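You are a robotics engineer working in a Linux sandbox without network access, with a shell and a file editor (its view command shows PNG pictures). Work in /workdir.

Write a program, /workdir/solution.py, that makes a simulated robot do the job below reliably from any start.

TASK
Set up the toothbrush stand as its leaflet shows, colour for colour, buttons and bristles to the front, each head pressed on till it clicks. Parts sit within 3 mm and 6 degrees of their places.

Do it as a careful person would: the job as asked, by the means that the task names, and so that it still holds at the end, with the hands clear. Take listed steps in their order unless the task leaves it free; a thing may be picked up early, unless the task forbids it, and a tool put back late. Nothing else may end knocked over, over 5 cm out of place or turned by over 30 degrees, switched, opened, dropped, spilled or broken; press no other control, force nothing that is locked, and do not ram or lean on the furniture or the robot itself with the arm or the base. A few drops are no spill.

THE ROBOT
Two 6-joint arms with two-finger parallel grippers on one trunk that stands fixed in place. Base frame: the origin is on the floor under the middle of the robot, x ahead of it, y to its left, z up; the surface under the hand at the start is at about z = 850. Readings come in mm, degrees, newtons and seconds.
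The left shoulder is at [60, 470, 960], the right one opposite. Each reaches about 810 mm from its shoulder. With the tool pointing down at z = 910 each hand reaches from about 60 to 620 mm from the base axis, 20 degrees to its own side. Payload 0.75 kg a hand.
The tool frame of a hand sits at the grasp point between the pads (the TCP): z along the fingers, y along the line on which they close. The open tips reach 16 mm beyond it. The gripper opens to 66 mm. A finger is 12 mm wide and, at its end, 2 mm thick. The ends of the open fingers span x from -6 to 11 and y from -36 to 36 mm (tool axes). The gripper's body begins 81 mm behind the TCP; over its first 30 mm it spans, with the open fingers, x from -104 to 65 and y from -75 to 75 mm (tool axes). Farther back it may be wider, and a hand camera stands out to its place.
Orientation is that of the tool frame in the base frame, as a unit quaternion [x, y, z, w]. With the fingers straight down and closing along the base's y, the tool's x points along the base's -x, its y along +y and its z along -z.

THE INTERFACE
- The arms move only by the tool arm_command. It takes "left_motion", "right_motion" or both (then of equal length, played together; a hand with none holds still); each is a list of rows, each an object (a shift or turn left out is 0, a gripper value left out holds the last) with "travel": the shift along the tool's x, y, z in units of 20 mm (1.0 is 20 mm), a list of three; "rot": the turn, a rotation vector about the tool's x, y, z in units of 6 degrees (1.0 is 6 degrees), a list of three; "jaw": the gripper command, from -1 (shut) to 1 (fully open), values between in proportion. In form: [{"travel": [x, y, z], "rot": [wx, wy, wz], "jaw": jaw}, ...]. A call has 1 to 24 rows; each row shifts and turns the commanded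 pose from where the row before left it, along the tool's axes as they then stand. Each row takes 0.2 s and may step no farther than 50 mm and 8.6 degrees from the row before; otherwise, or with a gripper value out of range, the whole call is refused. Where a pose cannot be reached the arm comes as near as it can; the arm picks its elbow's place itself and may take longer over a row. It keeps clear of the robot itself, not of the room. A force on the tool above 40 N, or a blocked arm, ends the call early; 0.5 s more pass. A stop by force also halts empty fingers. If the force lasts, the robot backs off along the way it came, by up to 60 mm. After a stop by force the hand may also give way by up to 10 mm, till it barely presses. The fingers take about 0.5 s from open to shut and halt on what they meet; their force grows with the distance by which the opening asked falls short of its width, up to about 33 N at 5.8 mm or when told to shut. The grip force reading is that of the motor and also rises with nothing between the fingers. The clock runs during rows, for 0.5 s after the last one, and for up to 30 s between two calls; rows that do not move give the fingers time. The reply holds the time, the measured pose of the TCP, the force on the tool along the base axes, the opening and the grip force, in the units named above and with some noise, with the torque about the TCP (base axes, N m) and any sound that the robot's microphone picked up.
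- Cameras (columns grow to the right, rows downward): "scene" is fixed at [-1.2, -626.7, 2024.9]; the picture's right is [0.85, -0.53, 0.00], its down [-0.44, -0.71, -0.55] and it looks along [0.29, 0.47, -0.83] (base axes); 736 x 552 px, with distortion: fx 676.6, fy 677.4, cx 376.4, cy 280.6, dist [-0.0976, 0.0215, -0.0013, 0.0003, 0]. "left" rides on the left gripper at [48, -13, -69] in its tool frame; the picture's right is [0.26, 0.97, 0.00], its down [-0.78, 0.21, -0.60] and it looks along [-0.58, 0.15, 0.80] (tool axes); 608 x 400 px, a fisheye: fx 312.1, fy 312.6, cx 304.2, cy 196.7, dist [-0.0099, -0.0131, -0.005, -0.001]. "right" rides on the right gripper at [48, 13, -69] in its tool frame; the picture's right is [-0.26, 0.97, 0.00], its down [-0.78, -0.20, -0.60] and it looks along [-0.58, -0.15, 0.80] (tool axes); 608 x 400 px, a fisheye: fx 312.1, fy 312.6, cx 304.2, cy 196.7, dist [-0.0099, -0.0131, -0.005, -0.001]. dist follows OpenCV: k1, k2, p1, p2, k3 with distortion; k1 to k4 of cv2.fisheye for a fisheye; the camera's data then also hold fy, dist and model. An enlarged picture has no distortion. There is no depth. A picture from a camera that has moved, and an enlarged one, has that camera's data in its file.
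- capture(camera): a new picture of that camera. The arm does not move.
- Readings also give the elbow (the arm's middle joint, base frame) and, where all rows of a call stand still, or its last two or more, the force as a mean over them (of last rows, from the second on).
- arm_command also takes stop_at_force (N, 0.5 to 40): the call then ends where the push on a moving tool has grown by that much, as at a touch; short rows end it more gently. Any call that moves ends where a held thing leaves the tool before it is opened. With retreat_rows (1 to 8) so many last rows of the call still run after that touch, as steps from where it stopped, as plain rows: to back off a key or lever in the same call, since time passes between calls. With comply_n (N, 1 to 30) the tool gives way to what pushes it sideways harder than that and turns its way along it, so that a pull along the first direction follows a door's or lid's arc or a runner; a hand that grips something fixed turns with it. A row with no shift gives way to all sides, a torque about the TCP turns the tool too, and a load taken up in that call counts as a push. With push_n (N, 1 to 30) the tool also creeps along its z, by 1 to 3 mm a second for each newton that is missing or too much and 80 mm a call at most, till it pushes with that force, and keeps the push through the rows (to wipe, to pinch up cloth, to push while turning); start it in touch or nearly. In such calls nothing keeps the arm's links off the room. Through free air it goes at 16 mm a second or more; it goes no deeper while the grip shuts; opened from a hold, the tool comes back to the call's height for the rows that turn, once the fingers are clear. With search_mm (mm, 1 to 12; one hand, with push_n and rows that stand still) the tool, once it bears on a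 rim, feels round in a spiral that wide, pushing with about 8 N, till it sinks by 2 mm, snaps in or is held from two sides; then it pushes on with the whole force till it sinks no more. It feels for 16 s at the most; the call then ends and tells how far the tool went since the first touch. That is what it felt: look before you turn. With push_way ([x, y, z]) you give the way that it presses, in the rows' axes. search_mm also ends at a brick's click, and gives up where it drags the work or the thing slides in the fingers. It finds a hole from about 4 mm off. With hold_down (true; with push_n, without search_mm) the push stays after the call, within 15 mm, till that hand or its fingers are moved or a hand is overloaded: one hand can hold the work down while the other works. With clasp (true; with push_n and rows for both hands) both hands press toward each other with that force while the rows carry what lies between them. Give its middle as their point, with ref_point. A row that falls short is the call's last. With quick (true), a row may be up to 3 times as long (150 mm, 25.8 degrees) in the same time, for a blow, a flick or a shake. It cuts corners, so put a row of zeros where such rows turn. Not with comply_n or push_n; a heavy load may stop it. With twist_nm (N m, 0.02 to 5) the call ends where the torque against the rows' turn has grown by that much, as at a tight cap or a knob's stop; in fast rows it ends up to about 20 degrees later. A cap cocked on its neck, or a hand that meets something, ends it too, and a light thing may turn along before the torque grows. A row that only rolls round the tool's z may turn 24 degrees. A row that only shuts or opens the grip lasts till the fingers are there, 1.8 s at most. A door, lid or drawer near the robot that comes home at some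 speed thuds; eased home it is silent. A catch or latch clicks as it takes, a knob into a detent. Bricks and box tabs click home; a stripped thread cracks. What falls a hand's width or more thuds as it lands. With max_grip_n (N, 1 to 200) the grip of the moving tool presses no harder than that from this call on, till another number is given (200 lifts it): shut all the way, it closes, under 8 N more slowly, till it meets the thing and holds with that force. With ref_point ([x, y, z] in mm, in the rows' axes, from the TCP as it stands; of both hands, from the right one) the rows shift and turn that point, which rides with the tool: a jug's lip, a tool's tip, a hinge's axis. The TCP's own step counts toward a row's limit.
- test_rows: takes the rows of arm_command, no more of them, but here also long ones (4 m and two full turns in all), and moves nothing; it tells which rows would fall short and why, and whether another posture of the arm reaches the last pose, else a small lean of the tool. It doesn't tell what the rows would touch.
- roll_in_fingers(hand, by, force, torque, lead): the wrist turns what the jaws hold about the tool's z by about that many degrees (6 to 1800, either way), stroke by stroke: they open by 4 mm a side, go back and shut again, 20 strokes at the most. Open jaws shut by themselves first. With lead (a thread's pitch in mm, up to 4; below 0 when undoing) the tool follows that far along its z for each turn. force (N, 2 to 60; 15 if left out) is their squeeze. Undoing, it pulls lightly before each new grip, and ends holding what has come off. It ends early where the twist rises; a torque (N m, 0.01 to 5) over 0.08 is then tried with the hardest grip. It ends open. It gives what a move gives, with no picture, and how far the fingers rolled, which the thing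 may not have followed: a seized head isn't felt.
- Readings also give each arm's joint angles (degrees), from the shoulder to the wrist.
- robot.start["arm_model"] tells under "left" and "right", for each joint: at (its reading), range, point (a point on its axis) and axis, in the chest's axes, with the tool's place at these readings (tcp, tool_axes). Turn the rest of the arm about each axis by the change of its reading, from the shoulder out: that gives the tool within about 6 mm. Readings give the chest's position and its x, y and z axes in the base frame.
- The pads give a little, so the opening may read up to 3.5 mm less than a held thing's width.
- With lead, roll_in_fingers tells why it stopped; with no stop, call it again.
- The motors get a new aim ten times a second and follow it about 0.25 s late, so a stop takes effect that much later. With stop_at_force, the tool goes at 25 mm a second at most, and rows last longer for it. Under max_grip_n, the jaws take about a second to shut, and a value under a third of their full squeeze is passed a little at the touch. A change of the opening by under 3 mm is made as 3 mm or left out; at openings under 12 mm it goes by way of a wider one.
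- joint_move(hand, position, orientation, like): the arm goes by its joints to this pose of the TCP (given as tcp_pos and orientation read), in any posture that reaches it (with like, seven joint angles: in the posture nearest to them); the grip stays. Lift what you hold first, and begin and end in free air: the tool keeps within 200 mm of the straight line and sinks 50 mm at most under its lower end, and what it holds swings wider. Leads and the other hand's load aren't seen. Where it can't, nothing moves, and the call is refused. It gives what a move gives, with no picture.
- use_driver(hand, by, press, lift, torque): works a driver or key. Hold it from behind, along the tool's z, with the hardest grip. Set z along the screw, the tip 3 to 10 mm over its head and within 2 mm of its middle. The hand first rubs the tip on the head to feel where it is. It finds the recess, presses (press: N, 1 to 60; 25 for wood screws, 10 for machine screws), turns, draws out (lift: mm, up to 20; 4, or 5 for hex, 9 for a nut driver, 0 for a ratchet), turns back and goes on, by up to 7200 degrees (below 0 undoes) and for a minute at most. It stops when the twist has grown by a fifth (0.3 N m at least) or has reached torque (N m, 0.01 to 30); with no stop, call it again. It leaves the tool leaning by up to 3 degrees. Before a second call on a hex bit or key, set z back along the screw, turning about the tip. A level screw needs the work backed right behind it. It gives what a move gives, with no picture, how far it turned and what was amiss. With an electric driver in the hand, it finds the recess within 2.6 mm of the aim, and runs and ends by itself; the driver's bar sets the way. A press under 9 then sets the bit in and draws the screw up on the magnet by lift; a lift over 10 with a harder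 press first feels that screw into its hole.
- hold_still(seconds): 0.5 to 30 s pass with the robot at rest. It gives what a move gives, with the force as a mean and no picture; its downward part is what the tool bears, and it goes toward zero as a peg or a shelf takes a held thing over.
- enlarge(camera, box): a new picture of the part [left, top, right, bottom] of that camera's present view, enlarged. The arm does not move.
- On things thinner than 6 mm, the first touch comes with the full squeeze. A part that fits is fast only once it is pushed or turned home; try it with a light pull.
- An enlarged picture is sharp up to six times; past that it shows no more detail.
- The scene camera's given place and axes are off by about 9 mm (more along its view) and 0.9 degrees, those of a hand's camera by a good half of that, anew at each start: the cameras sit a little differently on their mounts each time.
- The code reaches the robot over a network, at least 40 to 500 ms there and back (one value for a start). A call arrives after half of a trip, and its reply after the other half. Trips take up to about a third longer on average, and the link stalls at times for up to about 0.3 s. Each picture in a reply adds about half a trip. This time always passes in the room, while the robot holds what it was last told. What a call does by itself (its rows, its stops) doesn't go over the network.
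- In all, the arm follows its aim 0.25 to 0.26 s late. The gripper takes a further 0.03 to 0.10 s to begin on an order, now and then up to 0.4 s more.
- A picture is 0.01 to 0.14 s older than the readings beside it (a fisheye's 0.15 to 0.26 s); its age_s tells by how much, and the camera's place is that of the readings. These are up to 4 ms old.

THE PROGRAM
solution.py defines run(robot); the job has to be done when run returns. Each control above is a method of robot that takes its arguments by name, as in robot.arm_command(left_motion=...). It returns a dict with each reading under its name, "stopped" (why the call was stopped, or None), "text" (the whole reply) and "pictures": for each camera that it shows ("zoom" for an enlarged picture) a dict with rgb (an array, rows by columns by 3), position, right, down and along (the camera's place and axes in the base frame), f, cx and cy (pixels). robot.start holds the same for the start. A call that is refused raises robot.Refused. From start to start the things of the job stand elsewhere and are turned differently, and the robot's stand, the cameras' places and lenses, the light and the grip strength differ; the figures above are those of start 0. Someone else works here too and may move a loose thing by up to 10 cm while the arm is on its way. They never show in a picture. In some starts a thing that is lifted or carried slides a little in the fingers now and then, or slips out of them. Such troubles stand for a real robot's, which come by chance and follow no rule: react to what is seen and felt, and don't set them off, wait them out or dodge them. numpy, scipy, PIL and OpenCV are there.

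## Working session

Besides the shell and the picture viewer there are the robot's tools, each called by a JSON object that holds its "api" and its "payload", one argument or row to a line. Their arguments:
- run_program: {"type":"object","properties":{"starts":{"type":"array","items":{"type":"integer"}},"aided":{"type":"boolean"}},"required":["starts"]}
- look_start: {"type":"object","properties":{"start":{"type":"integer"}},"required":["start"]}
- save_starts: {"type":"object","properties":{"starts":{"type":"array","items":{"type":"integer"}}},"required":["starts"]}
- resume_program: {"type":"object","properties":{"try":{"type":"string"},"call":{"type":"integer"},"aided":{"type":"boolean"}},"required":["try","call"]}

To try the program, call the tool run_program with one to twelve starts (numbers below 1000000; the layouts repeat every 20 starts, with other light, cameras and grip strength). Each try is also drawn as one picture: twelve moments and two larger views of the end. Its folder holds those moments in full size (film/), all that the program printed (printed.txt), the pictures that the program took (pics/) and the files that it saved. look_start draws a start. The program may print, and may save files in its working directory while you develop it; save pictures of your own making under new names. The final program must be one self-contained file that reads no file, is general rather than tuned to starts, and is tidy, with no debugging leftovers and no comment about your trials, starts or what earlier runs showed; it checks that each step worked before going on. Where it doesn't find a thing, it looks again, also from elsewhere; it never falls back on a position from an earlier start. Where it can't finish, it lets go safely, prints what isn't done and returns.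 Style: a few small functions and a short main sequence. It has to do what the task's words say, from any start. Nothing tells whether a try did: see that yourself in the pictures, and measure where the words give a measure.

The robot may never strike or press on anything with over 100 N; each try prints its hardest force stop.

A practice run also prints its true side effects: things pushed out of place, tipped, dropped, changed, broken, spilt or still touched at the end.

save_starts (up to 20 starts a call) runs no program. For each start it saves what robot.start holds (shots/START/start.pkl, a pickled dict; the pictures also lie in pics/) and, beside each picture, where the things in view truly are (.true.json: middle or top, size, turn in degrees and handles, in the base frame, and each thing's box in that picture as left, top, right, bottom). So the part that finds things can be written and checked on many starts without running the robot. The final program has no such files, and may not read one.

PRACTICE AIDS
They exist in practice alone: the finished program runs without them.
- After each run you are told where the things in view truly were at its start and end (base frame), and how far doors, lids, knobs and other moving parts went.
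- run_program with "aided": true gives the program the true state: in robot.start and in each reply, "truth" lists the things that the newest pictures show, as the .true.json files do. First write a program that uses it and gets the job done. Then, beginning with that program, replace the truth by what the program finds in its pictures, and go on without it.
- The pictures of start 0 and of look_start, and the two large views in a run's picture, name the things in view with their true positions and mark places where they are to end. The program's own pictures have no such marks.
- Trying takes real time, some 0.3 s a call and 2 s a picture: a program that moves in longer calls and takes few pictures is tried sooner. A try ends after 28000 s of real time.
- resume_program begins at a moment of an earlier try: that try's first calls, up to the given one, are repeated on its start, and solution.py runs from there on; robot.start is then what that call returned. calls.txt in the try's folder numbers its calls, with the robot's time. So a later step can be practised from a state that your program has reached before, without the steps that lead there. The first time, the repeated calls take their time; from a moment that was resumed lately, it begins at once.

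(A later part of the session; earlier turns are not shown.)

```bash
cd /workdir; cat dev/judge.py; python dev/judge.py tmp/end055.txt; head -c 1500 tmp/end055.txt; ls runs/054_start122 runs/054_start122/st | head -30
```

```text
"judges transcribed true end poses: name x y z yaw; ..."
import sys,numpy as np
W=lambda a,p:(a+p/2)%p-p/2
PL=dict(bar=[(0,27.9,881)],w=[(-65,27.9,954)],k=[(0,27.9,954)],p=[(65,27.9,954)],b=[(-65,27.9,1012.4)],y=[(0,27.9,1012.4)],g=[(65,27.9,1012.4)],
  h=[(x,26.2,1055) for x in(-65,0,65)],c=[(x,25,1083) for x in(-65,0,65)],cup=[(-78,-28.9,912)],t=[(0,-30,934)],f=[(75,-30,896)])
PER=dict(bar=180,w=360,k=360,p=360,h=360,c=90,t=180,f=180)
for line in open(sys.argv[1]):
    s,rest=line.split(':'); items=[i.split() for i in rest.split(';')]; B=np.array(items[0][1:],float); a=np.radians(B[3]); R=np.array([[np.cos(a),np.sin(a),0],[-np.sin(a),np.cos(a),0],[0,0,1]])
    d,t=[],[]
    for n,*v in items[1:]:
        v=np.array(v,float); p=R@(v[:3]-[B[0],B[1],0]); d.append((min(np.linalg.norm(p-q) for q in PL[n]),n))
        if n in PER: t.append((abs(W(v[3]-B[3],PER[n])),n))
    print(s,'worst mm',[(round(x,1),n) for x,n in sorted(d)[::-1][:3]],'worst deg',sorted(t)[::-1][:3])
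201 worst mm [(np.float64(1.9), 'c'), (np.float64(1.4), 'c'), (np.float64(1.2), 'f')] worst deg [(np.float64(2.0), 'k'), (np.float64(1.0), 't'), (np.float64(1.0), 'p')]
206 worst mm [(np.float64(2.7), 'c'), (np.float64(2.4), 'c'), (np.float64(1.8), 'y')] worst deg [(np.float64(1.0), 'p'), (np.float64(1.0), 'h'), (np.float64(1.0), 'c')]
200 worst mm [(np.float64(2.9), 'c'), (np.float64(2.0), 'y'), (np.float64(1.9), 'bar')] worst deg [(np.float64(2.0), 'c'), (np.float64(2.0), 'c'), (np.float64(1.0), 'p')]
203 worst mm [(np.float64(1.8), 'c'), (np.float64(1.1), 't'), (np.float64(1.1), 'f')] worst deg [(np.float64(2.0), 't'), (np.float64(2.0), 'p'), (np.float64(1.0), 'k')]
208 worst mm [(np.float64(1.4), 'f'), (np.float64(1.2), 'g'), (np.float64(0.9), 'cup')] worst deg [(np.float64(3.0), 'w'), (np.float64(2.0), 'h'), (np.float64(2.0), 'c')]
210 worst mm [(np.float64(1.7), 'g'), (np.float64(1.6), 'p'), (np.float64(1.6), 'f')] worst deg [(np.float64(1.0), 'w'), (np.float64(1.0), 't'), (np.float64(1.0), 'h')]
212 worst mm [(np.float64(1.4), 'c'), (np.float64(1.4), 'y'), (np.float64(1.3), 'k')] worst deg [(np.float64(1.0), 'w'), (np.float64(1.0), 'p'), (np.float64(1.0), 'k')]
214 worst mm [(np.float64(2.0), 'c'), (np.float64(1.8), 'w'), (np.float64(1.6), 'cup')] worst deg [(np.float64(3.0), 'p'), (np.float64(2.0), 'w'), (np.float64(2.0), 't')]
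215 worst mm [(np.float64(1.0), 'y'), (np.float64(1.0), 'cup'), (np.float64(0.9), 't')] worst deg [(np.float64(3.0), 'p'), (np.float64(2.0), 't'), (np.float64(1.0), 'w')]
217 worst mm [(np.float64(1.3), 'h'), (np.float64(1.2), 'f'), (np.float64(1.2), 'g')] worst deg [(np.float64(3.0), 'w'), (np.float64(2.0), 'p'), (np.float64(2.0), 'c')]
219 worst mm [(np.float64(2.5), 'c'), (np.float64(1.4), 'h'), (np.float64(1.3), 't')] worst deg [(np.float64(1.0), 'w'), (np.float64(1.0), 't'), (np.float64(1.0), 'k')]
201:B 315 -19 869 -97;bar 343 -23 881 -97;w 351 42 954 -97;b 351 42 1012 0;c 340 -22 1083 -6;k 343 -22 954 -95;y 343 -22 1012 0;c 333 -85 1083 -98;p 335 -87 954 -98;g 335 -87 1012 0;c 349 43 1083 -7;cup 297 62 912 0;t 286 -16 934 84;f 277 -89 896 82;h 350 42 1055 -97;h 342 -22 1055 -96
206:B 371 -21 869 -91;bar 399 -21 881 -91;w 400 44 954 -91;b 400 44 1012 0;c 396 -84 1083 179;k 399 -20 954 -91;y 398 -20 1012 0;c 396 -19 1083 88;p 398 -85 954 -92;g 398 -85 1012 0;c 398 43 1083 -1;cup 343 58 912 0;t 341 -21 934 89;f 341 -95 896 89;h 396 -85 1055 -91;h 397 -20 1055 -92
200:B 318 -8 869 -87;bar 347 -5 881 -87;w 343 59 954 -87;b 343 59 1012 0;c 347 -70 1083 -176;k 347 -6 954 -86;y 347 -5 1012 0;c 344 -4 1083 5;p 350 -70 954 -86;g 350 -70 1012 0;c 340 60 1083 95;cup 285 69 912 0;t 288 -10 934 -87;f 293 -83 896 94;h 342 59 1055 -87;h 348 -70 1055 -86
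203:B 358 -37 869 -87;bar 386 -36 881 -87;w 383 29 954 -87;b 383 29 1012 0;c 386 -100 1083 -87;k 386 -35 954 -88;y 386 -35 1012 0;c 383 -35 1083 -177;p 389 -101 954 -85;g 389 -100 1012 0;c 380 31 1083 -88;cup 325 39 912 0;t 327 -39 934 -85;f 331 -113 896 -87;h 381 29 1055 -88;h 388 -101 1055 -87
208:B 370 24 869 -89;bar 398 24 881 -89;w 397 89 954 -92;b 397 89 1012 0;c 394 89 1083 179;k 398 25 954 -90;y 398 24 1012 0;c 395 25 1083 -88;p 399 -41 954 -89;g 400 -41 1012 0;c 396 -41 1083 -89;cup 339 101 912 0;t 340 23 934 -89;f 340 -51 896 -89;h 395 89 1055 -91;h 397 -41 1055 -90
210:B 364 -18 869 -84;bar 392 -16 881 96;w 385 49 954 -83;bruns/054_start122:
calls.txt
film
film.png
log.pkl
log.txt
ov
pics
printed.txt
solution.py
st

runs/054_start122/st:
1028.pkl
1056.pkl
1120.pkl
1187.pkl
1239.pkl
1309.pkl
1376.pkl
1441.pkl
1495.pkl
1574.pkl
267.pkl
313.pkl
391.pkl
455.pkl
46.pkl
511.pkl
587.pkl
```

```bash
cd /workdir; python - <<'E'
import numpy as np,glob
for f in sorted(glob.glob('tmp/end05*.txt')):
  print(f); A=[]
  for line in open(f):
    s,rest=line.split(':'); items=[i.split() for i in rest.split(';')]; B=np.array(items[0][1:],float); a=np.radians(B[3]); R=np.array([[np.cos(a),np.sin(a),0],[-np.sin(a),np.cos(a),0],[0,0,1]])
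    P={}
    for n,*v in items[1:]:
        v=np.array(v,float); P.setdefault(n,[]).append(R@(v[:3]-[B[0],B[1],0]))
    rings=[P[k][0] for k in 'byg']
    row=[]
    for c in sorted(P['c'],key=lambda p:p[0]):
        x=min((-65,0,65),key=lambda x:abs(x-c[0])); r=min(rings,key=lambda r:abs(r[0]-x))
        row.append([c[0]-x,c[1]-25,c[0]-r[0],c[1]-r[1]+2.9])
    A.append(row); print(s,*[np.round(r,1) for r in row])
  A=np.array(A); print(A.mean(0).round(2),A.std(0).round(2),sep='\n')
E
grep -h -A1 "END cover" runs/054_*/log.txt | grep -v "^--" | cut -c1-170
```

```text
tmp/end054.txt
148 [ 0.1 -0.3 -0.9 -1.1] [-0.9  1.  -0.9 -0.1] [-0.8  0.3 -0.9 -0.1]
150 [-0.7  0.  -0.3 -0.1] [-1.4  0.3 -0.3 -0.1] [-1.   0.4 -0.2  0.9]
139 [-1.9 -0.6 -1.7 -1.2] [ 0.3  0.1  1.2 -0. ] [ 0.4  0.6  1.2 -0. ]
133 [ 2.   0.6  1.7 -0.3] [-0.7  1.2 -1.3 -0. ] [ 1.5  1.3  0.7 -0.2]
122 [-0.6  1.1 -1.   0.9] [-0.6  0.  -0.1 -0.1] [ 1.5  0.8  0.9 -1.1]
177 [-2.9  0.6 -1.9  0.8] [-0.9 -0.   0.1 -0.1] [-0.8 -0.7 -0.9 -1.1]
127 [-2.7  0.9 -1.7  0.7] [-1.1  0.1 -1.6 -0.3] [-1.6 -0.1 -1.7  0.7]
125 [-2.4 -0.2 -1.1  1. ] [-1.2  0.1 -1.2 -0. ] [-2.1 -0.3 -1.2 -0. ]
[[-1.14  0.28 -0.88  0.09]
 [-0.81  0.34 -0.5  -0.1 ]
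 [-0.37  0.29 -0.26 -0.13]]
[[1.56 0.59 1.11 0.85]
 [0.47 0.43 0.87 0.09]
 [1.27 0.62 1.03 0.68]]
tmp/end055.txt
201 [-0.7  1.2 -0.7  0.8] [-0.1  0.2  0.4 -0.1] [-1.7  0.9 -1.7  0.7]
206 [0.5 0.9 1.  0.9] [-2.4 -0.  -1.   0.9] [-2.4  1.1 -1.   0.9]
200 [-1.8  0.5 -1.2 -0. ] [-2.6  1.2 -1.2 -0. ] [-1.6  0.7 -0.2 -0.1]
203 [-1.8  0.5 -2.2  0. ] [-0.7  0.1 -0.2 -0.1] [-0.6 -0.3 -0.2 -0.1]
208 [ 0.4  0.1 -0.1 -0.1] [-0.6  0.  -1.1 -0.1] [ 0.4 -0.1 -0.1 -1.1]
210 [ 0.4  0.9 -0.2  0.9] [ 0.6  0.1  0.7 -0.2] [ 0.1  1.3  0.7 -0.2]
212 [-0.7  0.  -0.2  0.9] [-1.4  0.3 -0.2  0.9] [-1.1 -0.5 -0.3 -0.1]
214 [1.5 0.9 0.  0.9] [-1.4 -0.  -2.   0.9] [0.6 0.1 0.  0.9]
215 [ 0.1  0.5  0.2 -0.1] [ 0.3  0.1  1.2 -0. ] [-0.6  0.6 -0.8 -0.2]
217 [-0.4 -0.8 -0.6 -0.2] [-1.1  0.1 -0.6 -0.2] [ 0.4  0.2 -0.6 -0.2]
219 [-2.4  0.8 -2.2  0. ] [-0.2  1.1  0.9  0.8] [-1.1  0.6 -1.2 -0. ]
[[-0.44  0.51 -0.55  0.37]
 [-0.87  0.27 -0.27  0.25]
 [-0.69  0.41 -0.48  0.05]]
[[1.12 0.53 0.94 0.48]
 [1.   0.41 0.94 0.47]
 [0.95 0.57 0.64 0.55]]
[1187] END cover True False [-1.1 -0.9  0.2 -0.1  0.  -0.3]
[1187] TRUE cover at [-65.6  26.1 233. ] yaw 0 tilt 0 | est [-66.2  25.1 233.7] yaw 0.4 age 0
[1309] END cover True False [-1.3  0.1  0.5 -0.   3.3 -0.3]
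[1309] TRUE cover at [ -0.6  25.  233. ] yaw -1 tilt 3 | est [ -1.4  24.2 234. ] yaw -1.4 age 0
[1376] END cover True False [ 1.3 -0.9  0.3  0.2 -3.6 -0.7]
[1376] TRUE cover at [ 66.5  25.8 233. ] yaw 0 tilt 4 | est [ 64.9  24.9 233.8] yaw -0.4 age 0
[1247] END cover True False [ 1.6  1.1 -0.1 -0.  -6.5  0.7]
[1247] TRUE cover at [-66.6  22.7 233. ] yaw 1 tilt 7 | est [-66.5  24.6 232.2] yaw 1.2 age 0
[1271] END cover True False [ 1.2  1.2  0.2  0.2 -0.2 -0. ]
[1271] TRUE cover at [-67.4  24.8 233. ] yaw 1 tilt 0 | est [-66.1  25.6 232.8] yaw 0.3 age 0
[1337] END cover True False [ 0.9 -1.3  0.2 -1.7  0.7  0.6]
[1337] TRUE cover at [ -1.2  25.1 233. ] yaw 0 tilt 1 | est [ -0.7  26.3 232.9] yaw -0.3 age 0
[1395] END cover True False [ 1.2 -1.3  0.2 -1.5  0.   0.6]
[1395] TRUE cover at [ 62.9  24.7 233. ] yaw 1 tilt 1 | est [ 62.9  25.3 232.9] yaw 1.3 age 0
[936] END cover True False [-1.  -1.4  0.4 -4.2  0.2  0.1]
[936] TRUE cover at [-64.6  25.3 233. ] yaw 0 tilt 4 | est [-65.3  25.2 233.5] yaw 0.3 age 0
[966] END cover True False [ 1.8 -1.1  0.  -0.5  0.3  0.3]
[966] TRUE cover at [-67.7  25.9 233. ] yaw -1 tilt 0 | est [-67.2  25.9 233.4] yaw -0.2 age 0
[1063] END cover True False [-1.1  1.2  0.3  1.3 -0.3  0.6]
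[1063] TRUE cover at [ -1.1  25.1 233. ] yaw 0 tilt 2 | est [ -1.5  25.6 233.6] yaw 0.4 age 0
[1125] END cover True False [ 1.3  1.   0.3 -0.2 -0.9 -0.2]
[1125] TRUE cover at [ 63.4  24.9 233. ] yaw -1 tilt 1 | est [ 63.3  25.6 234. ] yaw -0.5 age 0
[975] END cover True False [ 1.1 -2.   0.5  0.1 -0.8  1.3]
[975] TRUE cover at [-63.   25.6 233. ] yaw 1 tilt 2 | est [-63.7  25.7 233.7] yaw 0.8 age 0
[1041] END cover True False [-1.1  1.4  0.5  1.7 -0.   0.2]
[1041] TRUE cover at [ -0.7  26.2 233. ] yaw 0 tilt 1 | est [ -2.   26.2 233.7] yaw -0.1 age 0
[1231] END cover True False [-0.2 -1.2  0.3 -0.4 -0.6  0.3]
[1231] TRUE cover at [ 66.5  26.3 233. ] yaw 0 tilt 1 | est [ 65.4  26.3 233.5] yaw 0.2 age 0
[1211] END cover True False [ 1.3  1.4  0.2 -0.1 -2.9 -0.1]
[1211] TRUE cover at [-66.9  24.4 233. ] yaw 0 tilt 3 | est [-67.5  25.9 233.6] yaw -1.0 age 0
[1285] END cover True False [-0.4 -1.2  0.2 -3.1  0.1  0. ]
[1285] TRUE cover at [  0.3  25.1 233. ] yaw 1 tilt 3 | est [ -1.4  25.6 233.9] yaw 0.3 age 0
[1345] END cover True False [-1.2  0.7  0.1 -0.1  2.5 -0.1]
[1345] TRUE cover at [ 65.4  25.6 233. ] yaw 0 tilt 3 | est [ 64.7  25.7 233.7] yaw -0.6 age 0
[1142] END cover True False [-1.5 -0.1  0.1  0.   6.8 -0.3]
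[1142] TRUE cover at [-64.9  24.7 233. ] yaw -2 tilt 7 | est [-65.7  23.6 233.9] yaw -1.3 age 0
[1173] END cover True False [-1.5 -0.7  0.1 -2.3  3.3 -6. ]
[1173] TRUE cover at [-63.9  24.8 233. ] yaw -14 tilt 0 | est [-66.2  24.3 233.9] yaw -7.7 age 0
[1204] END cover True False [-1.6 -0.1  0.6 -0.1  7.6  0.4]
[1204] TRUE cover at [-64.9  24.7 233. ] yaw -2 tilt 7 | est [-66.   23.7 233.9] yaw -1.2 age 0
[1260] END cover True False [ 1.1  0.8  0.4  0.  -1.2  0.9]
[1260] TRUE cover at [ -0.9  26.  233. ] yaw 0 tilt 1 | est [ -2.3  24.9 234.3] yaw 0.8 age 0
[1361] END cover True False [ 0.6 -1.1  0.1 -0.3 -0.6 -0.1]
[1361] TRUE cover at [ 64.2  25.3 233. ] yaw 1 tilt 0 | est [ 62.5  25.4 233.7] yaw 0.8 age 0
[1328] END cover True False [-0.9 -1.5  0.3 -6.9 -0.6 -0.4]
[1328] TRUE cover at [-64.8  24.9 233. ] yaw -1 tilt 7 | est [-66.   25.  233.4] yaw -0.3 age 0
[1356] END cover True False [-0.4 -1.3  0.2 -2.7 -1.3 -0.2]
[1356] TRUE cover at [-64.6  25.9 233. ] yaw -1 tilt 3 | est [-66.   25.6 233.7] yaw -0.3 age 0
[1416] END cover True False [ 1.5  1.4  0.2  0.  -5.  -0.2]
[1416] TRUE cover at [ -2.5  24.4 233. ] yaw 0 tilt 5 | est [ -3.2  25.3 233.8] yaw -0.0 age 0
[1447] END cover True False [ 1.3  0.7  0.3 -0.4 -3.9  0.1]
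[1447] TRUE cover at [ -1.4  25.3 233. ] yaw 0 tilt 4 | est [ -1.9  25.4 233.7] yaw 0.3 age 0
[1513] END cover True False [-0.1 -1.4  0.3 -4.9 -0.3  0.1]
[1513] TRUE cover at [ 65.   25.3 233. ] yaw 0 tilt 5 | est [ 64.9  25.8 234.1] yaw 0.7 age 0
[1546] END cover True False [ 0.7 -1.4  0.4 -3.4 -0.4 -0.4]
[1546] TRUE cover at [ 64.   25.4 233. ] yaw 0 tilt 3 | est [ 63.9  25.9 233.9] yaw 0.2 age 0
[1170] END cover True False [ 1.2  1.4  0.3  0.1 -1.1  0.3]
[1170] TRUE cover at [-67.9  25.6 233. ] yaw 0 tilt 1 | est [-68.4  25.4 233.7] yaw -0.2 age 0
[1245] END cover True False [-0.3 -1.1  0.5 -1.8 -0.1  0.8]
[1245] TRUE cover at [ -0.9  25.  233. ] yaw 0 tilt 2 | est [ -1.7  25.6 233.7] yaw 0.9 age 0
[1378] END cover True False [ 0.6 -1.3  0.3 -2.5 -0.3 -0.8]
[1378] TRUE cover at [ 64.2  24.3 233. ] yaw -1 tilt 3 | est [ 62.3  25.8 233.7] yaw -0.9 age 0
```

```bash
cd /workdir; f=$(grep -l "^\[1173\] END cover" runs/054_*/log.txt); echo $f; grep -n "MARK" $f | tail -8; awk -F'[][]' '$2>=1075 && $2<=1205' $f | grep -v " view " | cut -c1-330
```

```text
runs/054_start148/log.txt
909:[1023] MARK trued cpu 111
948:[1078] MARK cover cpu 116
1048:[1204] MARK cover cpu 128
1092:[1260] MARK cover cpu 133
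1172:[1361] MARK cover cpu 142
1216:[1419] MARK cup cpu 156
1263:[1481] MARK tube cpu 163
1307:[1535] MARK floss cpu 175
[1075]   go [ 344. -157.  882.] miss [-0.9 -0.4  0.1] dq [-0.03 -0.01  0.05  0.09  0.24 -0.14] F [ 0.  1. -1.] w 20.5 contact
[1078]   go [ 358. -172.  927.] miss [ 0.7 -0.  -2.1] dq [-0.16  0.41 -0.11  0.24  0.06  0.03] F [-1.  0. -4.] w 34.6 
[1078] MARK cover cpu 116
[1084]   go [ 248. -192.  981.] miss [ 1.5 -0.5  2.4] dq [-0.35 -0.65  0.29 -0.15 -0.65 -0.17] F [ 0. -1.  0.] w 34.6 
[1085]   spy cover [342, -158, 867] y135 t0 d46
[1087]   go [ 255. -194.  947.] miss [0.5 0.  0.1] dq [-0.28 -0.24  0.18  0.01 -0.59 -0.35] F [ 0.  1. -0.] w 34.6 
[1089] mouth [0.8, 0.52, 0.64] [0.19, -0.1, -0.02]
[1091]   go [ 259. -122.  949.] miss [ 0.3 -1.3  1.5] dq [-0.03 -0.46  0.42 -0.15 -0.18 -0.01] F [-1. -4. -1.] w 34.6 
[1093] mouth [1.69, 1.26, 1.22] [0.26, -0.17, -0.02]
[1093] MOUTH [ 0. -0.  1.] [ 344.2 -158.6  867. ]
[1093] plan cover left 0.4 (((0, 0, 17, 40, 9, 180), (1, 0, 17, 40, 9, 90)), 270)
[1097]   go [ 260. -486. 1188.] miss [ 2.  -0.2  1.9] dq [ 0.37  0.27 -0.53 -0.36 -0.14  0.47] F [ 2. -0.  3.] w 34.6 
[1102]   go [ 328. -128.  914.] miss [3.3 2.  0.7] dq [ 0.35 -0.03 -0.16 -0.26  0.36  0.2 ] F [-0.  1.  1.] w 34.3 
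[1104]   go [ 335. -138.  897.] miss [-0.   0.1 -0.1] dq [-0.   -0.08  0.2   0.09 -0.18 -0.18] F [-3.  7.  0.] w 34.3 
[1106]   go [ 345. -148.  880.] miss [-0.5 -0.5 -0.1] dq [ 0.01  0.01 -0.   -0.29 -0.11  0.21] F [-5.  8. -0.] w 34.3 
[1107] grip 20.5 20.6
[1108]   go [ 345. -150.  915.] miss [-0.2  0.1 -7.7] dq [-0.02  0.87 -0.45 -0.03  0.34 -0.13] F [ 1. -1. -3.] w 20.5 
[1109]   spy cover [341, -158, 895] y135 t1 d19
[1109] held [ 1.5 -0.6 -0.1  0.1  1.5 -0.1]
[1111]   go [ 390.  101. 1140.] miss [ 1.2  2.5 -1.2] dq [ 0.26 -0.19  0.48  0.06 -0.12  0.1 ] F [-2.  5. -3.] w 20.5 
[1113]   go [ 405.  -46. 1209.] miss [0.5 0.1 2.4] dq [-0.09  0.25 -0.77  0.19  0.24  0.43] F [4. 3. 4.] w 34.6 
[1114]   spy cover [393, 96, 1130] y178 t1 d333
[1116]   go [ 394.  100. 1130.] miss [-0.6  0.2  0.4] dq [-0.16 -0.01 -0.01  0.28  0.2  -0.61] F [1. 0. 1.] w 20.5 
[1118] lower [-5.4 -0.8 11.9  8. ] [-3.  -1.2  6.7  7. ]
[1119]   spy cover [395, 90, 1111] y178 t0 d20
[1120] rel [ 3.2 -1.9 27.7 -0.3 -0.   0.6]
[1126] lower [-1.  -0.6  1.8  4. ] [ 0.4 -0.8  1.6  6. ] [ 0.5 -0.2 -3.2  4. ] [ 0.5 -0.3 -5.8  4. ]
[1130] lower [  1.4   0.1 -10.5   4. ] [  1.3   1.9 -15.3   3. ] [  1.2   2.1 -18.4   3. ] [  2.2   2.7 -21.4   3. ]
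[1130] down [-3.4  0.3  0.3 -0.7  0.2 -0.1] [ 1.8 -4.2  5.8]
[1131]   spy cover [401, 87, 1084] y177 t1 d28
[1132] rel [-1.4  0.3  0.4 -0.6  0.2  0. ]
[1135] lower [  1.2   1.1 -21.3   4. ] [  1.5   1.4 -21.4   5. ] [  1.7   1.9 -21.5   6. ]
[1136]   go [ 402.   94. 1093.] miss [0.5 0.2 0.1] dq [ 0.05 -0.04  0.08  0.07 -0.14  0.1 ] F [ 1. -3.  2.] w 20.5 contact
[1139]   go [ 370.   96. 1131.] miss [-0.2 -1.4 -2.2] dq [-0.14  0.17  0.22  0.17 -0.27 -0.22] F [ 1. -1. -2.] w 34.6 
[1140]   spy cover [398, 88, 1083] y176 t7 d3
[1142] rel [-1.5 -0.1  0.1  0.   6.8 -0.3]
[1142] END cover True False [-1.5 -0.1  0.1  0.   6.8 -0.3]
[1142] TRUE cover at [-64.9  24.7 233. ] yaw -2 tilt 7 | est [-65.7  23.6 233.9] yaw -1.3 age 0
[1144]   go [ 258. -485. 1189.] miss [1.4 3.4 0.8] dq [ 1.14  0.12 -0.22 -0.13 -0.15  0.98] F [-0.  2.  1.] w 34.6 
[1146]   go [ 369.   97. 1127.] miss [ 0.7  0.5 -1.3] dq [-0.09  0.16  0.15  0.54  0.08  0.05] F [ 1. -3.  2.] w 34.6 
[1148]   go [ 384.   96. 1110.] miss [-1.1  1.  -0.7] dq [-0.15 -0.13  0.33  0.23  0.16 -0.38] F [-0. -0.  2.] w 34.6 
[1150]   go [ 398.   95. 1093.] miss [ 0.8  0.6 -0.1] dq [ 0.12  0.17 -0.29 -0.08  0.33 -0.03] F [-0. -1.  2.] w 34.6 
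[1151]   go [ 398.   95. 1093.] miss [-0.1  0.3 -1.1] dq [ 0.04 -0.07  0.27 -0.07 -0.18  0.15] F [ 3. -4.  1.] w 34.6 
[1152]   go [ 398.   95. 1093.] miss [-0.4 -0.3 -0.6] dq [-0.13 -0.03  0.23  0.25 -0.14 -0.3 ] F [-3.  2. -1.] w 34.6 
[1153] grip 20.5 20.6
[1157]   go [ 238.   38. 1116.] miss [ 2.6 -2.7  0.4] dq [-0.3  -0.6   0.96 -0.22 -0.41 -0.07] F [-0. -6. -1.] w 34.6 
[1159] rel [ 0.2  1.3  2.4  0.1  7.4 -0.1]
[1161]   go [ 402.   95. 1095.] miss [-0.6 -1.4  1. ] dq [-0.04 -0.19  0.14 -0.25 -0.46  0.29] F [-4.  5.  1.] w 20.5 contact
[1163]   go [ 268.    8. 1172.] miss [-1.   1.3 -4.9] dq [ 0.07  0.17  0.54  0.09 -0.32  0.07] F [-0.  1. -1.] w 34.6 
[1166] lower [  2.2   0.9 -18.7   7. ] [  3.    1.3 -19.    7. ] [  3.8   2.6 -19.3   8. ]
[1167]   go [ 404.   93. 1095.] miss [-0.9  0.3  2.7] dq [ 0.02 -0.15 -0.34 -0.27  0.37  0.08] F [-3.  4. -3.] w 20.5 contact
[1170]   go [ 375.   95. 1139.] miss [-1.1 -0.8 -0. ] dq [-0.14 -0.18  0.3  -0.06 -0.28 -0.27] F [ 0. -0. -2.] w 34.6 
[1171]   spy cover [398, 87, 1083] y164 t0 d1
[1173] rel [-1.5 -0.7  0.1 -2.3  3.3 -6. ]
[1173] END cover True False [-1.5 -0.7  0.1 -2.3  3.3 -6. ]
[1173] TRUE cover at [-63.9  24.8 233. ] yaw -14 tilt 0 | est [-66.2  24.3 233.9] yaw -7.7 age 0
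[1177]   go [ 258. -485. 1188.] miss [0.7 1.3 0.2] dq [ 0.54  0.04 -0.06 -0.15 -0.12  0.05] F [ 0. -0.  1.] w 34.6 
[1179]   go [ 370.  101. 1127.] miss [-0.1 -1.4 -0.5] dq [ 0.04  0.09 -0.08 -0.33 -0.21  0.3 ] F [ 2. -4. -0.] w 34.6 
[1181]   go [ 384.   99. 1110.] miss [-1.   0.9  0.6] dq [-0.09 -0.19  0.14  0.1   0.19  0.19] F [-0. -1.  2.] w 34.6 
[1183]   go [ 398.   96. 1093.] miss [ 0.  -0.2 -0. ] dq [-0.02  0.08 -0.12 -0.    0.11  0.22] F [-1. -1.  2.] w 34.6 
[1184] grip 20.5 20.6
[1188]   go [ 234.   58. 1116.] miss [ 2.2  0.2 -1.6] dq [-0.26  0.25 -0.19  0.11 -0.03 -0.55] F [-1.  9.  1.] w 34.6 
[1189]   spy cover [400, 89, 1083] y171 t3 d3
[1190] rel [ 1.2 -1.7  2.5  0.   4.  -5.1]
[1192]   go [ 404.   94. 1093.] miss [-0.7 -0.8  0.6] dq [-0.05 -0.1   0.03 -0.17 -0.14  0.03] F [-3.  5. -2.] w 20.5 contact
[1194]   go [ 258.    4. 1144.] miss [0.9 1.  0.5] dq [-0.1   0.18 -0.29 -0.03 -0.06 -0.  ] F [-0.  3.  1.] w 34.6 
[1197] lower [  1.8   1.9 -18.9   5. ] [  2.5   1.9 -18.8   6. ] [  3.9   2.6 -18.8   8. ]
[1198]   go [ 405.   93. 1093.] miss [ 0.4 -0.1  0.3] dq [ 0.03 -0.04  0.04  0.02 -0.17 -0.01] F [ 2. -2.  1.] w 20.5 contact
[1201]   go [ 376.   96. 1133.] miss [-0.1 -1.  -0.2] dq [-0.1   0.13 -0.12  0.08 -0.03 -0.13] F [ 1. -0. -2.] w 34.6 
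[1202]   spy cover [398, 88, 1083] y176 t7 d2
[1204] rel [-1.6 -0.1  0.6 -0.1  7.6  0.4]
[1204] END cover True False [-1.6 -0.1  0.6 -0.1  7.6  0.4]
[1204] TRUE cover at [-64.9  24.7 233. ] yaw -2 tilt 7 | est [-66.   23.7 233.9] yaw -1.2 age 0
[1204] MARK cover cpu 128
```

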